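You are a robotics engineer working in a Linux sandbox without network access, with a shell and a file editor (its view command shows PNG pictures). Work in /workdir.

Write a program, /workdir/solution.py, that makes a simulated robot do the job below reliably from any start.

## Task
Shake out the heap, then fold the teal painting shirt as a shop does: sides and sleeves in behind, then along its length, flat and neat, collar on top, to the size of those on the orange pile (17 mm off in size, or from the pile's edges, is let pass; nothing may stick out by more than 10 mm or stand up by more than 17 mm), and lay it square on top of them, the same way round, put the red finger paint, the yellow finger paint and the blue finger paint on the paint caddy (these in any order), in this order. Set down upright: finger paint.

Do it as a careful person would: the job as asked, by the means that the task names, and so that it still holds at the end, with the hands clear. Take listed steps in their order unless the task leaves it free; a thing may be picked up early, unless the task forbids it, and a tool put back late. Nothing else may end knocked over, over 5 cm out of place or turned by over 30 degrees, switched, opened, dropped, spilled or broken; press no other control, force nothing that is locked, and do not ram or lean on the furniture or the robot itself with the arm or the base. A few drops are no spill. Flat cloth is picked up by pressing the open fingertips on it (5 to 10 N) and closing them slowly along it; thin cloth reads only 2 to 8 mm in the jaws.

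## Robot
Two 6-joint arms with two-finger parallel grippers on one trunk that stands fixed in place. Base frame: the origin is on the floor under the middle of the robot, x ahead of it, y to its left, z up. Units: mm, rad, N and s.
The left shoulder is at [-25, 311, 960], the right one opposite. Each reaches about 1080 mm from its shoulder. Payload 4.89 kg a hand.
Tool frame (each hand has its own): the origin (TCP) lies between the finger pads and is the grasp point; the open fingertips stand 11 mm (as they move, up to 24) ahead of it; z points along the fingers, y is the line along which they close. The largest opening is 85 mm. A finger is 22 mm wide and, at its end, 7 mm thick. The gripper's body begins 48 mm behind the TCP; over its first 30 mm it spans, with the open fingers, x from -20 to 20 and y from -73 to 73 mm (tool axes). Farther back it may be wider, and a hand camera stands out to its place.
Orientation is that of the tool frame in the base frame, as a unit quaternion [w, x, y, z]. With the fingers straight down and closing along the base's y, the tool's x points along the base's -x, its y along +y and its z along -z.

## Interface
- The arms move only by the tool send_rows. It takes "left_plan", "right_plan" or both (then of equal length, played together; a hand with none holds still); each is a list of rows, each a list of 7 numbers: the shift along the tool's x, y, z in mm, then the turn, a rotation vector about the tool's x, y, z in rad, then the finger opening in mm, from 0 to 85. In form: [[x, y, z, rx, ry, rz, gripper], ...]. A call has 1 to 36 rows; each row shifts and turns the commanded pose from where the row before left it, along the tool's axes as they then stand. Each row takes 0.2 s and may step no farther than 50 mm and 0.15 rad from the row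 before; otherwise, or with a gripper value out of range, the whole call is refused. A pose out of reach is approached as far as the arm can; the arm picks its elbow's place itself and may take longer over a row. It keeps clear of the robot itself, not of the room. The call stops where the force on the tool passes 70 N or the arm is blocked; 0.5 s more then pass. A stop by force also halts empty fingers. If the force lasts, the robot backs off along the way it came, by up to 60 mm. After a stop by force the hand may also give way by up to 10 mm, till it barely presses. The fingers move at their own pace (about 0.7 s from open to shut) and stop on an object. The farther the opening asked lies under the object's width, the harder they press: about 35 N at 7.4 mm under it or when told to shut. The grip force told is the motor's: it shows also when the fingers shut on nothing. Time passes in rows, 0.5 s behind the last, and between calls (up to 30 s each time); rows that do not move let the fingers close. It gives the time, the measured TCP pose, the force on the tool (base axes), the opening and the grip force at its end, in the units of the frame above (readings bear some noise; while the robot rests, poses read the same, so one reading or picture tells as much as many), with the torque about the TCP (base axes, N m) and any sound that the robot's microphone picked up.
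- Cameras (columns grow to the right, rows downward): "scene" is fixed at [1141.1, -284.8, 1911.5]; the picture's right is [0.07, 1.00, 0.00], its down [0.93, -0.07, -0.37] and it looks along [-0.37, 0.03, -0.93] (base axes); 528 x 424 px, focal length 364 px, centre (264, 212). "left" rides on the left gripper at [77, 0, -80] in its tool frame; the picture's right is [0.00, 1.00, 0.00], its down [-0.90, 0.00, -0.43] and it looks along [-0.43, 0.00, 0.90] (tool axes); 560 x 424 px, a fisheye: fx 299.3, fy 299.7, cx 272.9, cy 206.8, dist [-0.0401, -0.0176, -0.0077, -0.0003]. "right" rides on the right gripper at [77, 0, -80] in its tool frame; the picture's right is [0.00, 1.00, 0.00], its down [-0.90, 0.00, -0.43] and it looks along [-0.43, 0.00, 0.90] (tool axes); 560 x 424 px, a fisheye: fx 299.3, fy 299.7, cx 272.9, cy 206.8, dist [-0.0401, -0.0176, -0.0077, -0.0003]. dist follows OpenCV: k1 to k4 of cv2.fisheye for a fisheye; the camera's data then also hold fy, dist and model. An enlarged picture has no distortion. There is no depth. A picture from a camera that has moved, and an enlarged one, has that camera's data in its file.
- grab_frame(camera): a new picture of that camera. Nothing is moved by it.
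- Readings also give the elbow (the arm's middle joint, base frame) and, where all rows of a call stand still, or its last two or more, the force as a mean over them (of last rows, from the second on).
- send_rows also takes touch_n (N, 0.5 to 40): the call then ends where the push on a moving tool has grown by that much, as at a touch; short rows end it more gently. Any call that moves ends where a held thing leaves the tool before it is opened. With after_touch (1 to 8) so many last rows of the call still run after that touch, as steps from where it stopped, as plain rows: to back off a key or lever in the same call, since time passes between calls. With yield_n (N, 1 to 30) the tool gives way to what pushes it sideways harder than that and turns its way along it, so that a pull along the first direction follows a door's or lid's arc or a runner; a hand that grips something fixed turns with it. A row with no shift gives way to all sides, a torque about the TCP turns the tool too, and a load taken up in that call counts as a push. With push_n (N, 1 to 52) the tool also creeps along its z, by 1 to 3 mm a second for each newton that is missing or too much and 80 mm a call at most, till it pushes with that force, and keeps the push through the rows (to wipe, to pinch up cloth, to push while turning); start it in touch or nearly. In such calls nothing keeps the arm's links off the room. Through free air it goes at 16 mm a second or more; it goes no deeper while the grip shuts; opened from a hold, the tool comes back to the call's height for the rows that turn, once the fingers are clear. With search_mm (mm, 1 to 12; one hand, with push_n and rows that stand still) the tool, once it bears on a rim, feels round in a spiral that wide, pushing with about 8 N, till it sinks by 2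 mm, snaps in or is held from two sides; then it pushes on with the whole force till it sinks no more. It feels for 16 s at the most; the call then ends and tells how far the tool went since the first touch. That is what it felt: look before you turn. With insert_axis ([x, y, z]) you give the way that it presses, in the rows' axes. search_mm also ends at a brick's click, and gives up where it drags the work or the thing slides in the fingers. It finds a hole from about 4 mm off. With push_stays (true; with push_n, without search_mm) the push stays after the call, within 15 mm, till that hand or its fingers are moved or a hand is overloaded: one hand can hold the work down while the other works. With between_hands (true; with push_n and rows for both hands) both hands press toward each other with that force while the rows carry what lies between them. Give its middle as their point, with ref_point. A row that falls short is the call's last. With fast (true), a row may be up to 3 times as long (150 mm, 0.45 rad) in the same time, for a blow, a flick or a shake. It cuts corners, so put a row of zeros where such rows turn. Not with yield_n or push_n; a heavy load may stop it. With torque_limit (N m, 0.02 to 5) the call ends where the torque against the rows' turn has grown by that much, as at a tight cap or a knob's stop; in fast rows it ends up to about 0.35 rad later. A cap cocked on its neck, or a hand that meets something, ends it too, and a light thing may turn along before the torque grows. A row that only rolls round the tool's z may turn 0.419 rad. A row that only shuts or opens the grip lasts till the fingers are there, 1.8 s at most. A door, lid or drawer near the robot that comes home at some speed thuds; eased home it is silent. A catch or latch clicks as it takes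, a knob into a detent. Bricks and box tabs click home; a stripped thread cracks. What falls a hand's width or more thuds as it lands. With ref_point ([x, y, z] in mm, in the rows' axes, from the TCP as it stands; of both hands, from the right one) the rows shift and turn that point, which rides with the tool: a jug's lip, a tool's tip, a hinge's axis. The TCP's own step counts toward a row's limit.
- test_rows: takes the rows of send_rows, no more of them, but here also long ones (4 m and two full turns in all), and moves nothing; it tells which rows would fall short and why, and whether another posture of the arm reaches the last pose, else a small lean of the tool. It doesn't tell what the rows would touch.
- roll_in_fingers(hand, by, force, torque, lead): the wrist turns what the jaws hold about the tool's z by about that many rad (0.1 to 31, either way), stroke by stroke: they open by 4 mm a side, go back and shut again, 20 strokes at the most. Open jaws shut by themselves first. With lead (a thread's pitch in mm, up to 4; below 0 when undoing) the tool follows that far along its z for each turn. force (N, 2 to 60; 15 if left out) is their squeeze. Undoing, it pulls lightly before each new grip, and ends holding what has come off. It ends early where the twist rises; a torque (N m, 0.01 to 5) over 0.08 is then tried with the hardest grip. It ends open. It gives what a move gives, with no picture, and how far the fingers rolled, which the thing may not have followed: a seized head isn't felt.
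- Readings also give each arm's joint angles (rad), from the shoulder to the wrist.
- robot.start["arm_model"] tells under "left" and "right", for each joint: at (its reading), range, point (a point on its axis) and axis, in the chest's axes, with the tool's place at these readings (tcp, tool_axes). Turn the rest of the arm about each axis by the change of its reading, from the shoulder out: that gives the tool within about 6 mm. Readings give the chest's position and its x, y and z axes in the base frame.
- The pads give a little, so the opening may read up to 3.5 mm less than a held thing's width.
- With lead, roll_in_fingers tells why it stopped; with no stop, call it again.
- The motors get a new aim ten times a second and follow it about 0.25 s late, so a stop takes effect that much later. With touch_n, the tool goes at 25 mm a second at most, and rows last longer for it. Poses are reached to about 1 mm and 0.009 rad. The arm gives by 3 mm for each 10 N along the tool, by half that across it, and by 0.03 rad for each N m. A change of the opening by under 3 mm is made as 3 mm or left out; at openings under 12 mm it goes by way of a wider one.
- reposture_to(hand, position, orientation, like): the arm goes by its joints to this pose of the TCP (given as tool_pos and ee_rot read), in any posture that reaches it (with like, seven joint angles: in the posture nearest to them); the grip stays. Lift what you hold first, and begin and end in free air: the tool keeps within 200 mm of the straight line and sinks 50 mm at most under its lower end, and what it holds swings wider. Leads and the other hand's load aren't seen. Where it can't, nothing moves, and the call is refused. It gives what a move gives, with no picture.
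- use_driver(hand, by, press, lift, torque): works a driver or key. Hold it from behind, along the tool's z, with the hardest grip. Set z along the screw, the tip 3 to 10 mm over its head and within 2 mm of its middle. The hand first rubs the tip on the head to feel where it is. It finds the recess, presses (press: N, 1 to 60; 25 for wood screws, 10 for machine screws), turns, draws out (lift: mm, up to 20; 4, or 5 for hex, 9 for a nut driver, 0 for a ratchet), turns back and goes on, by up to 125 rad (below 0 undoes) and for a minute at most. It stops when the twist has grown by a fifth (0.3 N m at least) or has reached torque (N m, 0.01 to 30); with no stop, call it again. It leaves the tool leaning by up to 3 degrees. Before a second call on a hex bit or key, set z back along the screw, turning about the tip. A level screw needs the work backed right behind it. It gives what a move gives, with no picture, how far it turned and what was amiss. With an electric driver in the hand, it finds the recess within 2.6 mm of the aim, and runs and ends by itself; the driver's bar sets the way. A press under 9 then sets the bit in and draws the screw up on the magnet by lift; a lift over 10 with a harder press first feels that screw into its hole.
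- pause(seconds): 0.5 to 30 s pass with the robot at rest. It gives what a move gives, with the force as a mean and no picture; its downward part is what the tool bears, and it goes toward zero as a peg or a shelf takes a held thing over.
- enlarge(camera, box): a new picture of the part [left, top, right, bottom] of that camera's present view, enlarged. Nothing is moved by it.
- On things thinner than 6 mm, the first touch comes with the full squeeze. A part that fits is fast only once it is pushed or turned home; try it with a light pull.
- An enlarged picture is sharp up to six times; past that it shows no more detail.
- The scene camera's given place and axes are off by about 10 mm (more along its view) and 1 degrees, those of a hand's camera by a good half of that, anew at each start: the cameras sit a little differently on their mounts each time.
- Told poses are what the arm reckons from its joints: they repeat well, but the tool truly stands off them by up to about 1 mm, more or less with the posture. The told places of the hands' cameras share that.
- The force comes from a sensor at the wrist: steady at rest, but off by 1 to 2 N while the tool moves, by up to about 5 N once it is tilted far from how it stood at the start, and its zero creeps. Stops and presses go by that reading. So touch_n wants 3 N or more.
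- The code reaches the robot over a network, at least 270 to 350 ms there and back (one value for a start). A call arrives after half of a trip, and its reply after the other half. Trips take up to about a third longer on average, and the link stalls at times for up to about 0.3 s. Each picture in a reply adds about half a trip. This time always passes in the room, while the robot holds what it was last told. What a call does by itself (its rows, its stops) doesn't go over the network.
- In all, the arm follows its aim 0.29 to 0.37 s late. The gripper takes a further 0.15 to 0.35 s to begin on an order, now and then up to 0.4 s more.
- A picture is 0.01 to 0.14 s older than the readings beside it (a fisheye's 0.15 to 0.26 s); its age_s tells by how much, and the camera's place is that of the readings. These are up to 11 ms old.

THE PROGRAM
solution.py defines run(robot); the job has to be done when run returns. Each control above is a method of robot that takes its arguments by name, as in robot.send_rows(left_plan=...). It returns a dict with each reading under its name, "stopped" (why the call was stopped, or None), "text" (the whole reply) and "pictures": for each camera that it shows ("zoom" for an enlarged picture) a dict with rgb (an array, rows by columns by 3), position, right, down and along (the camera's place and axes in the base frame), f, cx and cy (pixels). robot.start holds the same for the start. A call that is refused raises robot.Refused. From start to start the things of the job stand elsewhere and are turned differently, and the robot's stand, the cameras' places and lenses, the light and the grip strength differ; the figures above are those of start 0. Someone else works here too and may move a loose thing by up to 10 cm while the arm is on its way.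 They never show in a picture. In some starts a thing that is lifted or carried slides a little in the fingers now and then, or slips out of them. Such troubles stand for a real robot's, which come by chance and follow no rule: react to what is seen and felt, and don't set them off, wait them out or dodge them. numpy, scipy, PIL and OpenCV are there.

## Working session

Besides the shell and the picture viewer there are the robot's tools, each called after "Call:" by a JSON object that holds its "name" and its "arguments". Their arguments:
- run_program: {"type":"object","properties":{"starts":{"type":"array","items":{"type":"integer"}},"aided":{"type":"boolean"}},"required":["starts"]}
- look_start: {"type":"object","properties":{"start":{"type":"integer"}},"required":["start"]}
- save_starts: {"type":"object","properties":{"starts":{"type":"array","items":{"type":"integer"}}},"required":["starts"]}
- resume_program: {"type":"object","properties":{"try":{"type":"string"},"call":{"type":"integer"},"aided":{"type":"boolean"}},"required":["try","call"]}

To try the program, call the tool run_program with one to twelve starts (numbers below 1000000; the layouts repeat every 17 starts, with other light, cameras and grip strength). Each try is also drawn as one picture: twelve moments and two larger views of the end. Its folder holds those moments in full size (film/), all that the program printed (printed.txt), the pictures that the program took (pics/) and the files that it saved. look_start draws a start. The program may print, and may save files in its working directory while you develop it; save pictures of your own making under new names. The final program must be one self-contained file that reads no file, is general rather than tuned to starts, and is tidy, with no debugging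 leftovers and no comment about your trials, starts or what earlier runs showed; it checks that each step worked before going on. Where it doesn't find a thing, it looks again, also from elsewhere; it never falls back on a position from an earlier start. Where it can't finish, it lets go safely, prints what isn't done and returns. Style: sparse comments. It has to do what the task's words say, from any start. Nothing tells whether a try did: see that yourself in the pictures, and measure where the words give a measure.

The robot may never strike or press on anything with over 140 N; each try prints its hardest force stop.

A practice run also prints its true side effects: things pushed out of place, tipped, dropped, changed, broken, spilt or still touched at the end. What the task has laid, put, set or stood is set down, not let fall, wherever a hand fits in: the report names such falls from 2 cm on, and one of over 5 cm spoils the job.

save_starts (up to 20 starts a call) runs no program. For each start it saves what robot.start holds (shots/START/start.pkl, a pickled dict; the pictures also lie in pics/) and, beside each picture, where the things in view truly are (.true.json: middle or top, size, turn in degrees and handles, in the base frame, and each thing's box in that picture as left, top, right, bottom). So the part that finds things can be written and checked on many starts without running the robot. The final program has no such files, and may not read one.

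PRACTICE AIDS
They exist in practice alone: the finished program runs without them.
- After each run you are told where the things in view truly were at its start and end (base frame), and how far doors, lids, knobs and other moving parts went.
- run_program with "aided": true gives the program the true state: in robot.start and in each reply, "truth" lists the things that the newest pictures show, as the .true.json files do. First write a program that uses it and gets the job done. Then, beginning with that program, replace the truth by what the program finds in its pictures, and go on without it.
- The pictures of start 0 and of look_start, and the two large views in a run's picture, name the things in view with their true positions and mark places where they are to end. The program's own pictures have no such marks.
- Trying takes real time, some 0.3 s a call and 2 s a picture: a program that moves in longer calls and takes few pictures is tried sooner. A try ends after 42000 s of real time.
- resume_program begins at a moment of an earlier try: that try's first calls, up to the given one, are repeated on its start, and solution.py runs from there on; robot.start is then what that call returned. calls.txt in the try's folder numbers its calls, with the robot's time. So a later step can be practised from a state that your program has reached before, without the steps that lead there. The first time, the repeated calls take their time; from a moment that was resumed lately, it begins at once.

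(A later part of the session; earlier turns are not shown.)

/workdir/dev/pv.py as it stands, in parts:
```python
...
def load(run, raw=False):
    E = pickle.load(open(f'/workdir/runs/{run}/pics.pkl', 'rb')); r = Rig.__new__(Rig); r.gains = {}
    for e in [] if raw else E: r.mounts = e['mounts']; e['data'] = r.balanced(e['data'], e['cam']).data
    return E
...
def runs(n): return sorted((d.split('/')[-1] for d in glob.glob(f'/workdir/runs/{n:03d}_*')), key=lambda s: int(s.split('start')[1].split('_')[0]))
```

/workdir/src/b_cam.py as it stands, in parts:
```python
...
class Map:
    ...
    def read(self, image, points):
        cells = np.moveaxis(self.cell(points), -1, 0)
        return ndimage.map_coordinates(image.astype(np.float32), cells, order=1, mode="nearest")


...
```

```bash
cd /workdir; cat src/d_find.py src/d_pots.py src/d_table.py; cat dev/mk.sh dev/e15.py dev/d.sh; cat dev/an.py
```

```text
# ---------------------------------------------------------------- finding things

TABLE = 740.0
PILE_TOP = TABLE + 34
FOLDED = np.array([229.0, 189.0])
PRINT_DOTS = {175: (-82, -28), 335: (-90, 12), 0: (-66, 39), 48: (-38, 30), 125: (-28, 0), 222: (-39, -31)}


def hue_gap(h, hue):
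    return np.abs((h - hue + 180) % 360 - 180)


def middle(mask):
    return np.argwhere(mask).mean(0)


def hull(mask):
    filled = np.zeros(mask.shape, np.uint8)
    cv2.fillConvexPoly(filled, cv2.convexHull(np.argwhere(mask)[:, ::-1].astype(np.int32)), 1)
    return filled > 0


def is_teal(rgb):
    h, s, v = hsv(rgb)
    return (hue_gap(h, 172) < 23) & (s > 0.3) & (v > 0.05)


def is_orange(rgb):
    h, s, v = hsv(rgb)
    return (hue_gap(h, 22) < 16) & (s > 0.62) & (v > 0.15)


def is_pale(rgb):
    _, s, v = hsv(rgb)
    return (s < 0.3) & (v > 0.25)


def shirt_mask(picture, grid):
    """The teal shirt with its print, or None."""
    rgb = picture.sample(grid.points)
    parts = blobs(opened(is_teal(rgb), 2 / grid.step), 3000 / grid.step ** 2)
    if not parts:
        return None
    white = opened(hull(parts[0]) & is_pale(rgb) & (hsv(rgb)[2] > 0.5), 3 / grid.step)
    return ndimage.binary_fill_holes(blobs(closed(parts[0] | white, 4 / grid.step))[0])


def find_edge(picture, y):
    """The x of the table's near edge, over the stretch of y given."""
    grid = Map([640, np.mean(y)], [160, np.ptp(y) / 2], TABLE, 1.0)
    rgb = np.median(picture.sample(grid.points).astype(float), axis=1)
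    tone = ndimage.gaussian_filter1d(rgb[:, 0] + rgb[:, 1] - rgb[:, 2], 2.5, order=1)
    return grid.origin[0] + np.argmax(tone[5:-5]) + 5


def find_orange(picture):
    grid = Map([880, 0], [260, 560], PILE_TOP - 8, 3.0)
    rgb = picture.sample(grid.points)
    for part in blobs(opened(is_orange(rgb), 2), 1500):
        if (hull(part) & is_pale(rgb)).sum() > 200:
            return grid.place(np.argwhere(hull(part)))
    return None


def find_print(picture, grid, shirt):
    """The middle and heading of the folded shirt that a mask covers, by its print, or None."""
    rgb = picture.sample(grid.points)
    for part in blobs(opened(is_pale(rgb) & hull(shirt), 2), 3000):
        oval = hull(part)
        white = np.median(rgb[part], axis=0)
        h, s, _ = hsv(np.clip(rgb * (220 / white), 0, 255))
        seen, model = [], []
        for dot in blobs(opened(oval & (s > 0.3), 4), 150):
            tone = np.degrees(np.angle(np.exp(1j * rad(h[dot])).mean()))
            hue = min(PRINT_DOTS, key=lambda k: hue_gap(tone, k))
            if dot.sum() < 800 and hue_gap(tone, hue) < 20:
                seen.append(complex(*grid.place(middle(dot))[:2]))
                model.append(complex(*PRINT_DOTS[hue]))
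        if len(seen) >= 4:
            seen, model = np.array(seen), np.array(model)
            angle = np.angle(np.sum((seen - seen.mean()) * np.conj(model - model.mean())))
            shifts = seen - model * np.exp(1j * angle)
            if np.abs(shifts - shifts.mean()).max() < 9:
                return np.array([shifts.mean().real, shifts.mean().imag, grid.z]), angle
    return None


def outline(mask, grid):
    line = max(cv2.findContours(mask.astype(np.uint8), cv2.RETR_EXTERNAL, cv2.CHAIN_APPROX_NONE)[0], key=len)
    return grid.place(line[:, 0, ::-1])


def footprint(pictures, grid):
    """Where all pictures show the shirt; what is raised off the table drops out."""
    mask, seen = np.ones(grid.shape, bool), np.zeros(grid.shape, bool)
    for picture in pictures:
        rgb = picture.sample(grid.points)
        teal = closed(is_teal(rgb), 3)
        mask &= teal | (rgb.max(-1) < 25)
        seen |= teal
    parts = blobs(opened(mask & seen, 2), 3000)
    return ndimage.binary_fill_holes(parts[0]) if parts else None


def low_ends(picture, centre):
    """Rays to the low ends of the shirt that hangs about centre, and the shirt's mask."""
    origin = picture.pose()[0]
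    across = np.cross(unit(at(centre - origin, 0)), UP)
    sheet = centre + np.arange(-130, 170)[:, None, None] * UP + np.arange(-170, 171)[:, None] * across
    r, g, b = np.moveaxis(cv2.GaussianBlur(picture.sample(sheet).astype(np.float32), (0, 0), 1.5), -1, 0)
    parts = blobs(opened((g - r > 0.28 * g) & (np.abs(b - 0.92 * g) < 0.25 * g + 3) | (r + g + b < 20), 4), 2500)
    parts = [part for part in parts if part[-1].any()]
    if not parts:
        return [], None
    low = ndimage.gaussian_filter1d(np.where(parts[0].any(0), parts[0].argmax(0), len(sheet)).astype(float), 1.5)
    ends = find_peaks(-low, prominence=7, distance=18)[0]
    rays = []
    for end in ends[low[ends] < low.min() + 65]:
        near = np.arange(max(0, end - 14), min(len(low), end + 15))
        rays.append(unit(sheet[int(low[end]), int(near[low[near] < low[end] + 5].mean())] - origin))
    return rays, picture.pixels(sheet[parts[0]][::5])


def hanging_ends(pictures, centre):
    """The two places that best explain the low ends in all pictures, or None."""
    views = [(picture, *low_ends(picture, centre)) for picture in pictures]
    rays = [(picture.pose()[0], ray) for picture, found, _ in views for ray in found]
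    origins, rays = (np.reshape([item[i] for item in rays], (-1, 3)) for i in (0, 1))
    points = (origins[:, None] + np.arange(170, 430, 4)[:, None] * rays[:, None]).reshape(-1, 3)
    if not len(points):
        return None
    miss = np.minimum(np.linalg.norm(np.cross(points[:, None] - origins, rays), axis=-1), 25) ** 2
    outside = sum(np.minimum(cKDTree(mask).query(picture.pixels(points))[0], 25) ** 2
                  for picture, _, mask in views if mask is not None)
    cost = np.minimum(miss[:, None], miss[None]).sum(-1) + outside + outside[:, None]
    gap = points[:, None] - points
    cost += 0.01 * (np.linalg.norm(gap[..., :2], axis=-1) - 75) ** 2 + 1e4 * (np.linalg.norm(gap, axis=-1) < 35)
    return points[list(np.unravel_index(np.argmin(cost), cost.shape))]


def side_of(mask, grid, p, u, first, last):
    """The mask's edge to the left of the line through p along u, between two distances: a point and a direction."""
    v, along = np.cross(UP, u), np.arange(first, last, 4.0)
    inside = grid.read(mask, p + along[:, None, None] * u + np.arange(-260.0, 260)[:, None] * v) > 0.5
    along, aside = along[inside.any(1)], 259.5 - inside[inside.any(1), ::-1].argmax(1)
    if len(along) < 5:
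        raise Trouble("the shirt does not lie as it should")
    slope = theilslopes(aside, along)[0]
    return p + np.median(aside - slope * along) * v, unit(u + slope * v)


def crossing(mask, grid, p, u):
    """Where the line through p along u enters and leaves the mask."""
    line = p + np.arange(-450.0, 450)[:, None] * u
    inside = np.flatnonzero(grid.read(mask, line) > 0.5)
    if not len(inside):
        raise Trouble("the shirt does not lie as it should")
    return line[inside[0]], line[inside[-1]]


POT_RADIUS, POT_HEIGHT, POT_GRIP, CARRY = 21.0, 52.0, 37.0, TABLE + 140
PAINT_HUES = {"red": (358, 18), "yellow": (52, 11.5), "blue": (222, 20)}
CADDY, CADDY_FLOOR, CADDY_RIM = np.array([130.0, 125.0]), TABLE + 11, TABLE + 36


def pot_skin():
    """Points on the painted parts of a pot, about its middle, and their normals times their areas."""
    skin = []
    for e in map(heading, rad(np.arange(0, 360, 10))):
        skin += [(20.5 * e + z * UP, 3 * 3.6 * e) for z in (-24.5, -21.5, -18.5, 9.5, 12.5, 15.5, 18.5, 21.5, 24.5)]
        skin += [(r * e + 26 * end * UP, 3 * 0.175 * r * end * UP) for r in np.arange(1.5, 21, 3) for end in (1, -1)]
    return [np.array(part) for part in zip(*skin)]


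def upright_to(axis):
    """The least turn that takes the vertical to an axis."""
    return turn(np.arccos(np.clip(axis[2], -1, 1)) * heading(azimuth(axis) + np.pi / 2))


def paint(picture, colour):
    """How much each pixel looks like the paint."""
    h, s, v = hsv(cv2.GaussianBlur(picture.rgb, (0, 0), 0.8))
    hue, width = PAINT_HUES[colour]
    return (np.clip((width - hue_gap(h, hue)) / 3 + 0.5, 0, 1) * np.clip((s - 0.2) / 0.15, 0, 1) * (v > 0.1)).astype(np.float32)


def inside(caddy, p, margin=0.0):
    return bool((np.abs((p - caddy[0]) @ rz(caddy[1]))[:2] < CADDY / 2 - margin).all())


def find_pot(picture, colour, grid, caddy, standing=0.2):
    """The middle and the axis, toward the lid, of a pot within the grid, or None; standing favours an upright one."""
    painted, origin = paint(picture, colour), picture.pose()[0]
    points, areas = pot_skin()

    def agreement(centres, axis):
        Q = upright_to(axis)
        normals = areas @ Q.T
        facing = np.maximum(0, normals @ unit(origin - centres.mean(0)))
        # Paint in the shade often doesn't show, so missing it costs little there.
        lit = np.clip(normals[:, 2] / np.linalg.norm(normals, axis=1), 0.15, 1)
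        seen = picture.sample(centres[:, None] + points @ Q.T, painted)
        return (seen - lit * (1 - seen)) @ facing / (np.pi * POT_RADIUS ** 2)

    def resting(p, axis):
        return at(p, floor + POT_HEIGHT / 2 * abs(axis[2]) + POT_RADIUS * np.hypot(*axis[:2]))

    def refined(p, axis):
        def placed(x):
            leaning = unit(axis + upright_to(axis) @ [x[2], x[3], 0] / 40)
            leaning = leaning if axis[2] else unit(at(leaning, 0))
            return resting(p[:2] + x[:2], leaning), leaning

        fit = minimize(lambda x: 0.002 * np.hypot(x[2], x[3]) * abs(axis[2]) - agreement(placed(x)[0][None], placed(x)[1])[0],
                       np.zeros(4), method="Nelder-Mead", options=dict(initial_simplex=4 * np.eye(5, 4), xatol=0.2, fatol=0.002))
        return -fit.fun, *placed(fit.x)

    cover = picture.sample(grid.points, painted)
    cover = ndimage.uniform_filter(cover, int(40 / grid.step)) - ndimage.uniform_filter(cover, int(90 / grid.step))
    seen = grid.place(np.unravel_index(np.argmax(cover), cover.shape))
    ring = at(seen, TABLE) + [[36 * heading(az) for az in rad(np.arange(0, 360, 10))]]
    floor = CADDY_FLOOR if inside(caddy, seen) else TABLE + 6 * (is_pale(picture.sample(ring)).mean() > 0.4)
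    trials = []
    for axis in [UP] + [heading(az) for az in rad(np.arange(0, 360, 20))]:
        centres = Map(seen, 40, resting(seen, axis)[2], 4.0).points.reshape(-1, 3)
        scores = agreement(centres, axis)
        trials.append((scores.max() + axis[2], centres[scores.argmax()], axis))
    score, centre, axis = max((refined(p, axis) for _, p, axis in sorted(trials, key=lambda t: -t[0])[:3]),
                              key=lambda fit: fit[0] + standing * fit[2][2])
    return (centre, axis) if score > 0.4 else None


def rim_scores(picture, places, az, step):
    """How well a caddy fits at each place: its rim is light, and a dark wall shows on the camera's side of it."""
    tone = np.log(picture.sample(places).astype(np.float32)[..., :2].sum(-1) + 30)
    view = (picture.pose()[0] - places) @ rz(az)
    score = 0.0
    for axis in (0, 1):
        ridge = -ndimage.gaussian_filter1d(tone, 2.2 / step, axis, order=2) / step ** 2
        wall = np.clip(view[..., axis] / view[..., 2] / 0.2, -1, 1)
        drop = tone - np.where(wall > 0, np.roll(tone, -round(5 / step), axis), np.roll(tone, round(5 / step), axis))
        line = np.tanh(ridge / 0.025) + np.abs(wall) * np.tanh(drop / 0.4)
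        line = np.sqrt(np.maximum(0.01, ndimage.uniform_filter1d(line, int(106 / step), 1 - axis)))
        score += sum(np.roll(line, round(side * (CADDY[axis] / 2 - 2.5) / step), axis) for side in (1, -1)) / 4
    return score


def find_caddy(pictures, near, half):
    """The middle and heading of the caddy, or None."""
    headings = rad(np.arange(0, 180, 3))
    for step, reach in ((1.5, half), (1.0, 6)):
        grid, rim, fits = Map([0, 0], reach + 75, 0.0, step), int(72 / step), []
        for az in headings:
            places = at(near, CADDY_RIM) + grid.points @ rz(az).T
            score = np.mean([rim_scores(picture, places, az, step) for picture in pictures], axis=0)[rim:-rim, rim:-rim]
            fits.append((score.max(), places[rim:-rim, rim:-rim].reshape(-1, 3)[score.argmax()], az))
        score, near, az = max(fits, key=lambda fit: fit[0])
        headings = az + rad(np.arange(-3, 4))
    return (near, az) if score > 0.8 else None


class Table:
    """What is known of the table: its near edge and the orange pile."""

    def __init__(self, rig):
        self.rig, self.overview = rig, rig.picture("scene")
        self.edge = self.pile = self.facing = self.rim = self.right = None

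    def look(self, centre, half, z=TABLE + 4, step=1.0):
        grid = Map(centre, half, z, step)
        corners = grid.points[::grid.shape[0] - 1, ::grid.shape[1] - 1].reshape(-1, 3)
        return self.rig.close_up(self.overview, corners), grid

    def survey(self):
        """Views the table with all cameras, makes them agree, and finds the edge and the pile."""
        rig = self.rig
        orange = find_orange(self.overview)
        if orange is None:
            self.stand_back()
            orange = find_orange(rig.picture("scene"))
        if orange is None:
            raise Trouble("the orange pile was not found")
        pile, right = orange.mean(0), orange[:, 1].min()
        edge = find_edge(self.overview, [right - 380, right - 40])
        targets = {"left": at(pile, TABLE) + [-110, 130, 0], "right": np.array([edge + 200, right - 230, TABLE])}
        pictures = [self.look(targets["right"], 330)[0], self.look(targets["left"] + [60, 30, 0], 260)[0]]
        for off, tilt, roll, distance in ((0, 25, 80, 330), (0, 10, 0, 430), (35, 20, -60, 330)):
            paths = []
            for hand, target in targets.items():
                R = aim(outward(hand, target) - SIDE[hand] * rad(off), rad(tilt), -SIDE[hand] * rad(roll))
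                paths.append(rig.path(hand).to(viewing(target, R, distance + 40 * (hand == "left")), R, 85).wait(2))
            rig.go(*paths)
            pictures += [rig.picture(hand) for hand in HANDS]
        calibrate(pictures, rig.mounts, Map([880, right - 60], [340, 620], TABLE, 2.0))
        self.edge, self.right, self.pile = find_edge(pictures[0], [right - 380, right - 40]), right, pile
        self.clear_view()
        if not (self.find_pile() or any(self.find_pile(picture) for picture in pictures if picture.camera == "left")):
            raise Trouble("the orange pile was not found")

    def find_pile(self, picture=None):
        """Looks where the pile was; tells whether its print was seen."""
        picture, grid = picture or self.look(self.pile, 240, PILE_TOP)[0], Map(self.pile, 240, PILE_TOP)
        parts = blobs(opened(is_orange(picture.sample(grid.points)), 4), 8000)
        found = parts and find_print(picture, grid, parts[0])
        if found:
            self.pile, self.facing = found
            self.rim = picture.on_plane(picture.pixels(outline(hull(parts[0]), grid)), PILE_TOP - 12)
            self.right = self.rim[:, 1].min()
        return bool(found)

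    def floor(self, points):
        """The height of what lies under the points."""
        gap = (np.abs((points - self.pile) @ rz(self.facing))[:, :2] - FOLDED / 2).max(1)
        z = TABLE + (PILE_TOP + 8 - TABLE) * np.clip((52 - gap) / 30, 0, 1)
        return np.where(points[:, 0] > self.edge - 10, z, 0.0)

    def stand_back(self):
        self.rig.go(*(path.to([330, 400 * SIDE[path.hand], 1100], DOWN) for path in self.rig.paths()))

    def clear_view(self, paths=None):
        left, right = paths or self.rig.paths()
        left.to([self.edge - 100, self.right + 130, 960], aim(rad(-60)))
        right.to([self.edge - 70, self.right - 480, 960], aim(rad(100)))
        self.rig.go(left, right)


#!/bin/bash
cd /workdir; cat src/[a-y]_*.py dev/dbg.py "$@" > solution.py; python3 -c "compile(open('solution.py').read(),'s','exec')"
STEPS = 'hang_by_cuff take_free_cuff shake_and_spread turn_over fold_sides fold_onto_pile'.split()
traced(Table, 'survey'); traced(Shirt, *STEPS, 'find_free_cuff'); traced(Paints, 'pick', 'set_down', 'follow_caddy')
_ps = Paints.survey
def _s(self):
    TAG[0] = 'psurvey'; _ps(self); log('pots', {c: (I(p), round(np.degrees(np.arccos(min(1, a[2]))))) for c, (p, a) in self.pots.items()}, 'caddy', I(self.caddy[0]), round(np.degrees(self.caddy[1])))
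Paints.survey = _s
_hold = Hands.check_hold
def _ch(self, hands=HANDS):
    if TAG[0] in STEPS[2:] and self.rig.told['left'][0][2] > 950: self.rig.picture('scene')
    _hold(self, hands)
Hands.check_hold = _ch
_carry = Hands.carry
def _c(h, keys, calm=1, pose=None):
    if TAG[0] == 'fold_onto_pile' and calm == 1: log('  ahead', round((keys[2][:3] - h.table.pile) @ heading(h.table.facing)), 'pitch', keys[1][5])
    paths = _carry(h, keys, calm, pose)
    if 0: log('  GRASP raised', [round(r[0][2] + 20 * r[1][2, 2] - q[0][2] - 20 * q[1][2, 2]) for r, q in zip(paths[0].rows, paths[1].rows)][-18::3])
    return paths
Hands.carry = _c
PAINT = range(17)
def variant(s, k): pass
def run(robot):
    rig = Rig(robot); t = Table(rig); s = Shirt(rig, t)
    try:
        variant(s, layout_of(robot)); t.survey(); log('edge', t.edge, 'right', round(t.right), 'pile', I(t.pile), round(np.degrees(t.facing), 1))
        for name in STEPS: getattr(s, name)()
        s.check_on_pile(); TAG[0] = 'end'; t.look(t.pile, 200); stereo(s, 'packet3d', t.pile + 30 * UP)
    except Trouble as e:
        log('TROUBLE', e); TAG[0] = 'trouble'; rig.picture('scene'); dump(); return
    try:
        if layout_of(robot) in PAINT: Paints(rig, t).put_away()
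    except Trouble as e: log('TROUBLE', e); TAG[0] = 'trouble'; rig.picture('scene')
    finally: dump()
cd /workdir; python3 dev/dry.py ${1:-all} 2>&1 | tr '\n' ' ' | sed 's/# /\n/g; s/GRASP//g; s/all in//g; s/SPARE/\n   SPARE/g'
"""an.py run[,run] [starts|-] [scale]: strip, packet and height map of each try, with numbers."""
exec(open('/workdir/dev/hm.py').read().split('ims = []')[0].split('"""', 2)[2]); import re
sel = sys.argv[2].split(',') if len(sys.argv) > 2 and sys.argv[2] != '-' else None; ims = []
def pts(T): return np.array(T['own_corners'] + [T['neck']])
for r in [r for n in sys.argv[1].split(',') for r in runs(int(n))]:
    s = r.split('start')[1]
    if sel and s not in sel: continue
    try: E = load(r)
    except Exception: print(s, 'no pics'); continue
    L = open(f'/workdir/runs/{r}/log.txt').read(); tiles = []; line = s + ' ' + ' '.join(re.findall(r'VAR (.*)', L))
    fs = [e for e in E if e['tag'] == 'fold_onto_pile' and e['zoom']]
    if fs:
        e = fs[0]; T = teal(e); C = pts(T); g = Map(C[4] + [0, -200, 0], [220, 300], 746); m = shirt_mask(pic(e), g)
        try:
            X = [crossing(m, g, at(C[4] + [0, -d, 0], 746), heading(0)) for d in (50, 200, 350)]
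            line += f" | w {[round(x[1][0] - x[0][0]) for x in X]} h0h1t2t3n {(C[:, 0] - X[0][0][0]).round().astype(int).tolist()} top {T['top_z']:.0f}"
        except Trouble: pass
        g = Map([0, 0], [245, 115], 0, 1.6); tiles.append(pic(e).sample(g.points @ rz(np.pi / 2).T + at(C[4] + [0, -195, 0], 746))[::-1, ::-1])
    es = [e for e in E if e['tag'] == 'end' and e['zoom']]
    if es:
        e = es[-1]; T = teal(e); P = [t for x in E for t in (x['truth'] or []) if 'folded' in t['name'] and t['centre'][2] > 765][-1]
        c = at(P['centre'], 796); Rz = rz(rad(P['yaw'] + 90)); g = Map([0, 0], [153, 135], 0, 1.0); rgb = pic(e).sample(g.points @ Rz.T + c)
        t0 = blobs(opened(is_teal(rgb), 2))[0]; m = ndimage.binary_fill_holes(blobs(opened(t0 | is_pale(rgb) & (hsv(rgb)[2] > .6) & hull(t0), 2))[0]); O = outline(m, g)
        W = []
        for x in (-85, -10, 65):
            try: a, b = crossing(m, g, np.array([x, 0, 0.]), heading(np.pi / 2)); W.append(f'{b[1]:.0f}/{a[1]:.0f}')
            except Trouble: W.append('-')
        C = (pts(T) - c) @ Rz
        line += f" | x {O[:,0].min():.0f}..{O[:,0].max():.0f} {np.ptp(O[:,0]):.0f}x{np.ptp(O[:,1]):.0f} {' '.join(W)} tips {C[2,1]-C[3,1]:.0f} n {C[4,1]:.0f} top {T['top_z']:.0f}"
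        im = Image.fromarray(rgb[::-1, ::-1].copy()); ImageDraw.Draw(im).rectangle([*px(g, np.array([114.5, 94.5])), *px(g, np.array([-114.5, -94.5]))], outline='yellow'); tiles.append(np.array(im))
        ps = [pic(e) for e in E if e['tag'] == 'packet3d' and e['cam'] != 'scene']
        if len(ps) > 1:
            Z, q = heights(ps, g.points @ Rz.T + at(c, 0), np.arange(770, 845, 1.0)); ok = (q > 0.3) & cv2.erode(m.astype(np.uint8), disc(8)).astype(bool)
            line += f" med {np.median(Z[ok]):.0f}"; col = cv2.applyColorMap(np.clip((Z - 780) * 255 / 50, 0, 255).astype(np.uint8), cv2.COLORMAP_TURBO)[..., ::-1] * ((q > 0.2) & m)[..., None]
            tiles.append(cv2.resize(col[::-1, ::-1].astype(np.uint8), None, fx=0.5, fy=0.5)); tiles[-1] = np.pad(tiles[-1], ((0, 306 - tiles[-1].shape[0]), (0, 0), (0, 0)))
    print(line.replace(', ', ','), *re.findall(r'TROUBLE.*', L))
    if tiles: ims.append(label(np.concatenate(tiles, 1), s))
mont(ims, min(3, len(ims)), '/workdir/pics/st.png', float(sys.argv[3]) if len(sys.argv) > 3 else 1.0)
```

```bash
cd /workdir; python3 dev/an.py 34 - 0.8
```

```text
272  | w [168,168,171] h0h1t2t3n [51,111,23,123,82] top 778 | x -113..109 222x189 82/-84 88/-91 97/-90 tips 79 n 5 top 824 med 813
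273  | w [170,166,171] h0h1t2t3n [56,115,30,127,85] top 774 | x -113..113 226x204 89/-82 95/-94 100/-104 tips 56 n 9 top 817 med 810
274  | w [166,164,174] h0h1t2t3n [60,115,32,129,81] top 779 | x -111..105 216x190 87/-78 89/-88 88/-96 tips 69 n -8 top 824 med 811
275  | w [162,166,173] h0h1t2t3n [55,113,25,134,76] top 783 | x -111..119 230x197 84/-76 90/-86 101/-95 tips 73 n -1 top 820 med 809
276  | w [168,163,173] h0h1t2t3n [47,122,22,139,88] top 764 | x -110..115 225x192 84/-76 87/-90 91/-98 tips 77 n -3 top 820 med 809
277  | w [164,162,174] h0h1t2t3n [62,111,17,123,90] top 769 | x -112..109 221x197 80/-80 88/-89 96/-100 tips 52 n -14 top 823 med 812
278  | w [162,166,175] h0h1t2t3n [39,112,11,115,81] top 775 | x -111..115 226x199 81/-82 98/-83 101/-91 tips 91 n 1 top 818 med 810
279  | w [164,163,163] h0h1t2t3n [50,104,17,145,87] top 766 | x -112..111 223x191 78/-78 90/-88 97/-92 tips 86 n -2 top 821 med 811
281  | w [166,169,171] h0h1t2t3n [53,102,29,132,74] top 773 | x -112..111 223x197 87/-84 90/-87 101/-96 tips 69 n 7 top 823 med 810
284  | w [163,165,159] h0h1t2t3n [61,98,22,119,78] top 773 | x -109..111 220x184 81/-78 88/-87 93/-89 tips 79 n -2 top 825 med 812
285  | w [170,167,171] h0h1t2t3n [68,126,25,113,89] top 769 | x -110..110 220x185 84/-79 90/-88 79/-95 tips 71 n -1 top 831 med 813
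288  | w [166,165,168] h0h1t2t3n [50,112,23,136,88] top 769 | x -116..111 227x195 77/-84 86/-93 86/-104 tips 75 n -11 top 830 med 816
```

View /workdir/pics/st.png

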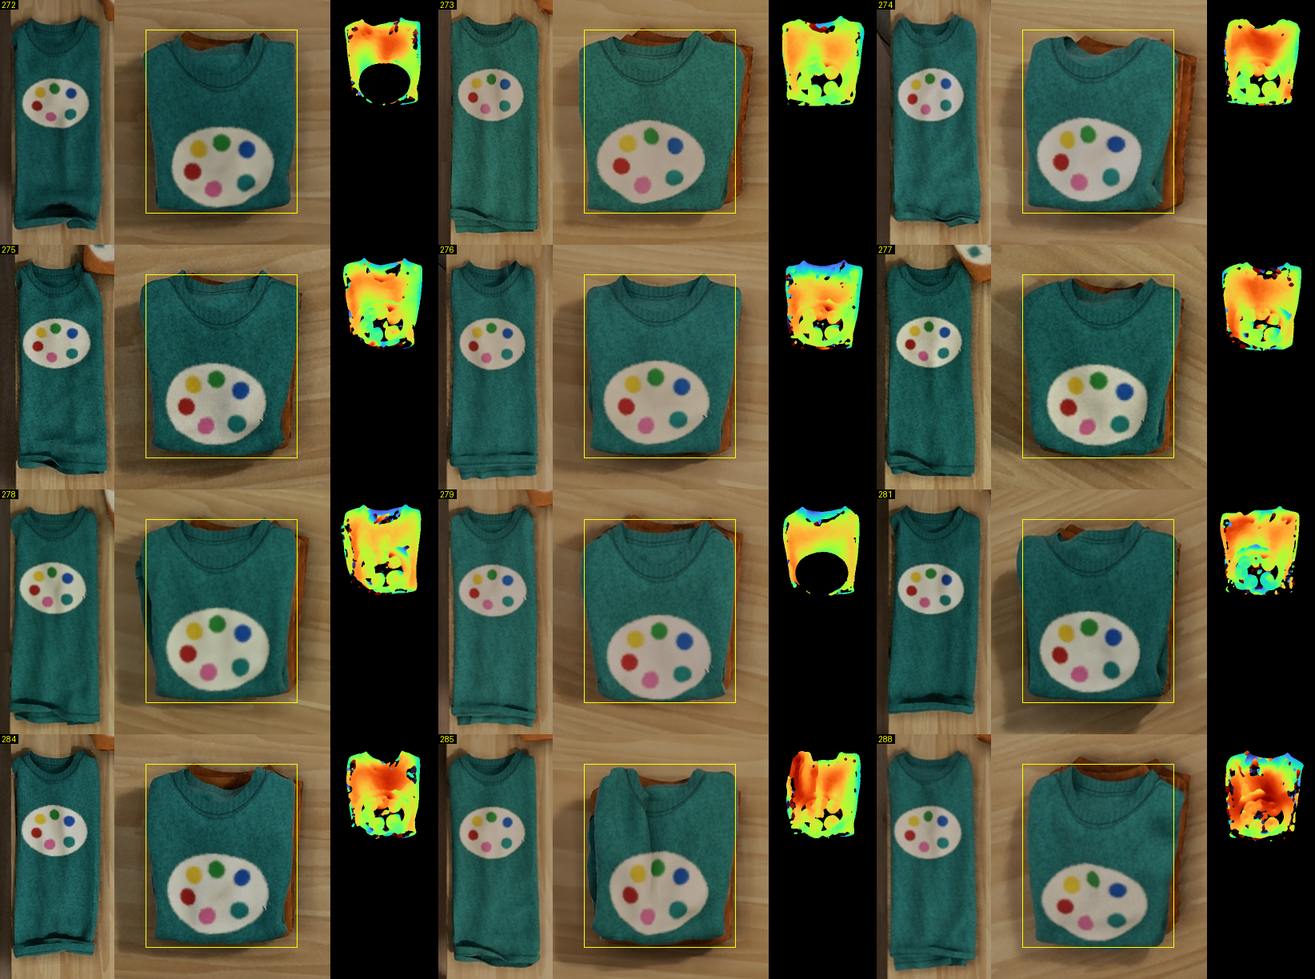

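```bash
cd /workdir; python3 dev/an.py 32,33 - 0.5 | awk '{print $1%17, $0}' | cut -c1-200
```

```text
0 238 35 | w [173,170,175] h0h1t2t3n [53,111,50,130,68] top 776 | x -108..120 228x215 87/-79 97/-94 110/-103 tips 41 n 17 top 818 med 809
1 239 35 | w [169,168,171] h0h1t2t3n [65,107,21,134,81] top 766 | x -115..113 228x208 89/-80 103/-90 110/-96 tips 46 n 9 top 821 med 808
2 240 25 | w [174,170,181] h0h1t2t3n [44,122,34,145,92] top 768 | x -112..119 231x205 89/-84 87/-98 95/-110 tips 52 n -21 top 822 med 807
3 241 35 | w [159,165,168] h0h1t2t3n [60,123,27,128,74] top 779 | x -111..113 224x206 82/-78 97/-87 108/-97 tips 53 n 10 top 822 med 812
4 242 25 | w [170,165,159] h0h1t2t3n [55,96,21,130,89] top 779 | x -112..111 223x204 81/-76 88/-92 101/-102 tips 64 n -4 top 823 med 812
5 243 25 | w [168,167,169] h0h1t2t3n [51,117,34,126,75] top 768 | x -110..111 221x209 80/-82 101/-91 108/-97 tips 10 n 10 top 822 med 809
6 244 35 | w [156,156,155] h0h1t2t3n [56,71,4,119,75] top 770 | x -111..107 218x191 83/-77 85/-87 90/-98 tips 88 n -2 top 822 med 813
9 247 25 | w [170,168,171] h0h1t2t3n [51,97,30,139,73] top 776 | x -109..114 223x186 87/-79 89/-87 93/-91 tips 68 n 7 top 825 med 814
11 249 25 | w [163,165,174] h0h1t2t3n [59,125,31,137,69] top 770 | x -107..116 223x194 84/-88 92/-89 102/-92 tips 71 n 19 top 824 med 814
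12 250 35 | w [159,163,159] h0h1t2t3n [40,74,19,121,64] top 772 | x -107..114 221x190 85/-77 91/-81 99/-88 tips 91 n 11 top 825 med 813
13 251 35 | w [166,165,158] h0h1t2t3n [70,109,25,129,90] top 772 | x -109..113 222x201 84/-73 86/-93 85/-110 tips 79 n -17 top 827 med 813
16 254 25 | w [174,172,174] h0h1t2t3n [68,141,36,137,95] top 767 | x -115..108 223x205 84/-88 92/-95 87/-109 tips 44 n -24 top 827 med 813
0 255 56 0 | w [173,169,168] h0h1t2t3n [48,105,44,139,74] top 771 | x -112..112 224x217 87/-81 97/-94 107/-108 tips 37 n 14 top 824 med 812
1 256 76 0.12 | w [170,166,168] h0h1t2t3n [64,113,28,144,89] top 768 | x -114..108 222x192 82/-79 81/-93 88/-103 tips 76 n -15 top 823 med 813
2 257 56 0 | w [168,170,172] h0h1t2t3n [48,115,19,132,91] top 767 | x -111..111 222x194 87/-84 87/-90 95/-98 tips 82 n -20 top 817 med 810
4 259 56 0.08 | w [178,170,174] h0h1t2t3n [52,114,42,134,98] top 770 | x -113..107 220x188 85/-78 86/-92 83/-101 tips 68 n 1 top 828 med 815
8 263 56 0.08 | w [167,166,182] h0h1t2t3n [61,140,34,145,66] top 771 | x -110..112 222x198 83/-81 91/-89 91/-100 tips 85 n 7 top 826 med 808
9 264 56 0 | w [162,167,171] h0h1t2t3n [52,118,34,138,63] top 779 | x -107..118 225x194 92/-80 101/-83 106/-86 tips 71 n 24 top 823 med 807
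10 265 76 0.12 | w [168,162,160] h0h1t2t3n [40,96,23,123,89] top 785 | x -115..100 215x181 83/-71 92/-77 100/-79 tips 63 n 10 top 828 med 813
11 266 76 0.12 | w [166,166,166] h0h1t2t3n [51,105,28,134,70] top 776 | x -112..116 228x192 89/-78 94/-85 98/-93 tips 68 n 9 top 825 med 812
12 267 56 0.08 TROUBLE the orange pile was not found
13 268 56 0 | w [172,169,172] h0h1t2t3n [46,116,36,135,85] top 767 | x -117..107 224x200 80/-81 82/-103 83/-116 tips 49 n -28 top 825 med 812
14 269 76 0.12 | w [165,166,170] h0h1t2t3n [61,114,20,113,83] top 772 | x -109..113 222x177 80/-79 84/-80 90/-86 tips 43 n 3 top 831 med 817
15 270 56 0.08 | w [157,165,167] h0h1t2t3n [47,107,23,120,81] top 768 | x -112..116 228x171 79/-82 77/-85 75/-90 tips 90 n -9 top 824 med 812
```

```bash
cd /workdir; cat > /tmp/t.py <<'E'
exec(open('/workdir/dev/hm.py').read().split('ims = []')[0].split('"""', 2)[2])
for r in runs(34)[:3]:
    E = load(r); e = [e for e in E if e['tag'] == 'end' and e['zoom']][-1]
    for t in e['truth']: print(r, t)
E
python3 /tmp/t.py; cat dev/dbg.py; cat dev/sub.py
```

```text
034_start272 {'name': 'teal painting shirt', 'centre': [886.0, -36.0, 797.0], 'corners': [[977.0, 61.0, 800.0], [786.0, 43.0, 804.0], [794.0, -122.0, 795.0], [989.0, -127.0, 795.0]], 'top_z': 824.0, 'own_corners': [[966.0, 15.0, 818.0], [965.0, -51.0, 812.0], [943.0, 2.0, 799.0], [924.0, -77.0, 808.0]], 'lies_open': 0.26, 'neck': [985.0, -32.0, 794.0]}
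034_start272 {'name': 'finger paint', 'centre': [767.0, -667.0, 772.0], 'size': [42.0, 42.0, 52.0], 'yaw': -73.0, 'tilt': 0, 'foot_top_z': [746.0, 798.0]}
034_start272 {'name': 'paint caddy', 'centre': [957.0, -681.0, 761.0], 'size': [130.0, 125.0, 30.0], 'yaw': 20.0, 'tilt': 0, 'foot_top_z': [746.0, 776.0]}
034_start272 {'name': 'finger paint', 'centre': [787.0, -749.0, 772.0], 'size': [42.0, 42.0, 52.0], 'yaw': -73.0, 'tilt': 0, 'foot_top_z': [746.0, 798.0]}
034_start272 {'name': 'finger paint', 'centre': [666.0, -760.0, 769.0], 'size': [42.0, 42.0, 52.0], 'yaw': -111.0, 'tilt': 14, 'foot_top_z': [737.0, 802.0]}
034_start272 {'name': 'paint board', 'centre': [817.0, -695.0, 743.0], 'size': [160.0, 300.0, 6.0], 'yaw': -73.0, 'tilt': 0, 'foot_top_z': [740.0, 746.0]}
034_start272 {'name': 'folded painting shirt', 'centre': [891.0, -37.0, 771.0], 'size': [189.0, 229.0, 21.0], 'yaw': -90.0, 'tilt': 0, 'foot_top_z': [761.0, 782.0]}
034_start273 {'name': 'teal painting shirt', 'centre': [918.0, 197.0, 796.0], 'corners': [[1014.0, 295.0, 805.0], [819.0, 285.0, 805.0], [821.0, 119.0, 806.0], [1021.0, 101.0, 796.0]], 'top_z': 817.0, 'own_corners': [[999.0, 243.0, 801.0], [1002.0, 174.0, 794.0], [972.0, 212.0, 795.0], [957.0, 156.0, 804.0]], 'lies_open': 0.27, 'neck': [1019.0, 207.0, 783.0]}
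034_start273 {'name': 'finger paint', 'centre': [833.0, -443.0, 772.0], 'size': [42.0, 42.0, 52.0], 'yaw': -97.0, 'tilt': 0, 'foot_top_z': [746.0, 798.0]}
034_start273 {'name': 'paint caddy', 'centre': [1002.0, -512.0, 761.0], 'size': [130.0, 125.0, 30.0], 'yaw': -17.0, 'tilt': 0, 'foot_top_z': [746.0, 776.0]}
034_start273 {'name': 'finger paint', 'centre': [825.0, -535.0, 772.0], 'size': [42.0, 42.0, 52.0], 'yaw': -80.0, 'tilt': 0, 'foot_top_z': [746.0, 798.0]}
034_start273 {'name': 'finger paint', 'centre': [757.0, -474.0, 772.0], 'size': [42.0, 42.0, 52.0], 'yaw': -97.0, 'tilt': 0, 'foot_top_z': [746.0, 798.0]}
034_start273 {'name': 'paint board', 'centre': [868.0, -489.0, 743.0], 'size': [160.0, 300.0, 6.0], 'yaw': -97.0, 'tilt': 0, 'foot_top_z': [740.0, 746.0]}
034_start273 {'name': 'folded painting shirt', 'centre': [925.0, 198.0, 771.0], 'size': [189.0, 229.0, 21.0], 'yaw': -90.0, 'tilt': 0, 'foot_top_z': [761.0, 782.0]}
034_start273 {'name': 'folded painting shirt', 'centre': [936.0, 190.0, 750.0], 'size': [189.0, 229.0, 21.0], 'yaw': -92.0, 'tilt': 0, 'foot_top_z': [738.0, 762.0]}
034_start274 {'name': 'teal painting shirt', 'centre': [898.0, 170.0, 798.0], 'corners': [[991.0, 261.0, 799.0], [794.0, 247.0, 800.0], [813.0, 84.0, 793.0], [1009.0, 92.0, 796.0]], 'top_z': 824.0, 'own_corners': [[976.0, 197.0, 809.0], [986.0, 166.0, 806.0], [945.0, 193.0, 806.0], [938.0, 123.0, 798.0]], 'lies_open': 0.25, 'neck': [994.0, 174.0, 789.0]}
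034_start274 {'name': 'finger paint', 'centre': [770.0, -502.0, 772.0], 'size': [42.0, 42.0, 52.0], 'yaw': -99.0, 'tilt': 0, 'foot_top_z': [746.0, 798.0]}
034_start274 {'name': 'paint caddy', 'centre': [947.0, -587.0, 761.0], 'size': [130.0, 125.0, 30.0], 'yaw': -26.0, 'tilt': 0, 'foot_top_z': [746.0, 776.0]}
034_start274 {'name': 'finger paint', 'centre': [768.0, -584.0, 772.0], 'size': [42.0, 42.0, 52.0], 'yaw': 72.0, 'tilt': 0, 'foot_top_z': [746.0, 798.0]}
034_start274 {'name': 'finger paint', 'centre': [692.0, -531.0, 772.0], 'size': [42.0, 42.0, 52.0], 'yaw': -99.0, 'tilt': 0, 'foot_top_z': [746.0, 798.0]}
034_start274 {'name': 'paint board', 'centre': [803.0, -550.0, 743.0], 'size': [160.0, 300.0, 6.0], 'yaw': -99.0, 'tilt': 0, 'foot_top_z': [740.0, 746.0]}
import time, pickle
def log(*a):
    with open('log.txt', 'a') as f: print(*a, file=f)
def I(v): return [int(round(x)) for x in v]
def shirt_of(reply):
    for t in reply.get('truth', []):
        if 'teal' in t['name']: return t
PICS = []; TAG = ['']
_call = Rig.call
def _logged(s, name, **k):
    t = time.time(); o = _call(s, name, **k); l = s.reading; s.n = getattr(s, 'n', 0) + 1
    T = shirt_of(o); extra = ''
    if T:
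        if T['own_corners'] != getattr(s, 'truth', {}).get('own_corners'): extra = ' T' + ''.join(str(I(c)) for c in T['own_corners'] + [T['neck']]).replace(' ', '') + f" {T['lies_open']} {T['top_z']:.0f}"
        s.truth = T
    for cam, d in (o.get('pictures') or {}).items():
        PICS.append(dict(tag=TAG[0], n=s.n, cam='scene' if cam == 'zoom' else cam, zoom=cam == 'zoom', data=d, truth=o.get('truth'), mounts=s.mounts, told=dict(s.told), edge=getattr(s, 'edge', None)))
    if name not in ('grab_frame', 'enlarge') or extra:
        log(f"{s.n} {name[:4]} r{time.time()-t:.0f} t={o.get('time')} {(o.get('stopped') or '')[:70]}" + ''.join(
        f"|{h[0]}{I(l[h+'_tool_pos'])}F{I(l[h+'_force'])}o{l[h+'_opening']}".replace(' ', '') for h in HANDS if h + '_plan' in k or k.get('hand') == h) + extra)
    return o
Rig.call = _logged
_play = Rig.play
def _checked(rig, *paths, **k):
    n = max(len(p.rows) for p in paths); P = {h: [rig.told[h]] * n for h in HANDS}
    for p in paths:
        P[p.hand] = [r[:2] for r in p.wait(n - len(p.rows)).rows]
        m, i = min((spare(p.hand, r[0], r[1]), i) for i, r in enumerate(p.rows)); q, left = joints(p.hand, *p.rows[i][:2])
        if m < 1: log('   SPARE', TAG[0], p.hand, i, '/', len(p.rows), round(m), I(p.rows[i][0]), q.round(2), round(left))
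        if getattr(rig, 'edge_x', None):
            def room(r):
                b = bones(p.hand, r[0], r[1])[1][:31]; return np.hypot(np.maximum(0, rig.edge_x - b[:, 0]), np.maximum(0, b[:, 2] - TABLE)).min()
            m, i = min((room(r), i) for i, r in enumerate(p.rows))
            if m < 78: log('   SPARE table', TAG[0], p.hand, round(m), i, '/', len(p.rows))
    g, i = min((elbow_room(a, b), i) for i, (a, b) in enumerate(zip(P['left'], P['right'])))
    if g < 0: log('   SPARE gap', TAG[0], round(g), i, '/', n, I(P['left'][i][0]), I(P['right'][i][0]))
    if TAG[0] in ('fold_onto_pile', 'fold_sides') and n > 20:
        for p in paths:
            steps = np.linalg.norm(np.diff([p.start] + [r[0] for r in p.rows], axis=0), axis=1)
            if rig.grip[p.hand] == 0 and p.grip > 0 and steps[:14].max() > 49: log('   SPARE split', TAG[0], p.hand, steps[:14].round())
    ok = _play(rig, *paths, **k)
    if not ok and not rig.reading['stopped']:
        log('   SHORT', TAG[0], [I(p.p) for p in paths])
        for p in paths:
            a, A = rig.told[p.hand]; log('     q', rig.reading[p.hand + '_joint angles'], 'want', joints(p.hand, p.p, p.R)[0].round(2), 'left', turn_of(A.T @ p.R).round(2))
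            try: log('     ', rig.robot.test_rows(**{p.hand + '_plan': [[float(v) for v in (*(A.T @ (p.p - a)), *turn_of(A.T @ p.R), p.grip)]]})['text'][:400].replace('\n', ' '))
            except Exception as e: log('     ', str(e)[:100])
    return ok
Rig.play = _checked
def traced(cls, *names):
    for name in names:
        def f(self, *a, _f=getattr(cls, name), _n=name, **k):
            old = TAG[0]; TAG[0] = _n; log('==', _n)
            try: r = _f(self, *a, **k)
            finally: TAG[0] = old
            if r is not None: log('  ->', _n, *([np.round(x, 1).tolist() if isinstance(x, (np.ndarray, float)) else x for x in r] if isinstance(r, (tuple, list)) else [r]))
            return r
        setattr(cls, name, f)
_cv = Table.clear_view
def _clear(t, paths=None): t.rig.edge_x = t.edge; return _cv(t, paths)
Table.clear_view = _clear
_hover = Hands.hover
def _hov(self, spots, z, opening):
    log('  spots', *[(h, I(P), 'az', round(np.degrees(azimuth(R[:, 1])) - 90), 'tilt', round(np.degrees(np.arccos(-R[2, 2] * .99999)))) for h, (P, R) in spots.items()]); return _hover(self, spots, z, opening)
Hands.hover = _hov
def dump(): pickle.dump(PICS, open('pics.pkl', 'wb'))
HEAPS = {0: [737, 237], 1: [866, 495], 2: [747, 443], 3: [861, 192], 4: [735, 435], 5: [789, 138], 6: [748, 143], 7: [791, 491], 8: [802, 238], 9: [815, 247], 10: [850, 389], 11: [817, 239], 12: [799, 245], 13: [854, 490], 14: [787, 341], 15: [824, 398], 16: [788, 496]}
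def layout_of(robot):
    T = shirt_of(robot.start)
    return min(HEAPS, key=lambda k: np.hypot(*np.subtract(HEAPS[k], T['centre'][:2]))) if T else globals().get('LAYOUT', 0)
def side_view(s):
    rig = s.rig; h = 'right'; best = None
    for az in (90, 80, 70, 60, 50):
        R = aim(s.table.facing + rad(az), rad(78), rad(90)); p = viewing(s.table.pile + 35 * UP, R, 250, (-0.3, 0, 0.954))
        if spare(h, p, R) > 5 and spare(h, p + 120 * UP, R) > 5 and s.hands.headroom(p, R) > 0: break
    else: return
    s.go(rig.path(h).to(p + 120 * UP, R, 85).to(p).wait(2)); rig.picture(h)
def stereo(s, tag, c, h='left', d=230):
    old = TAG[0]; TAG[0] = tag; rig = s.rig; az = outward(h, c)
    for off, tilt in ((0, 25), (0, 5), (35, 28), (-35, 28)):
        R = aim(az + rad(off), rad(tilt)); p = viewing(c, R, d, (-0.2, 0, 0.98))
        if spare(h, p, R) > 3: s.go(rig.path(h).to(p, R, 85).wait(2)); rig.picture(h)
    TAG[0] = old
def sub(f, a, b):
    f = '/workdir/' + f; s = open(f).read(); assert s.count(a) == 1, (f, a, s.count(a)); open(f, 'w').write(s.replace(a, b))
def between(f, a, b, new):
    f = '/workdir/' + f; s = open(f).read(); i = s.index(a); j = s.index(b, i) if b else len(s); open(f, 'w').write(s[:i] + new + s[j:])
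```

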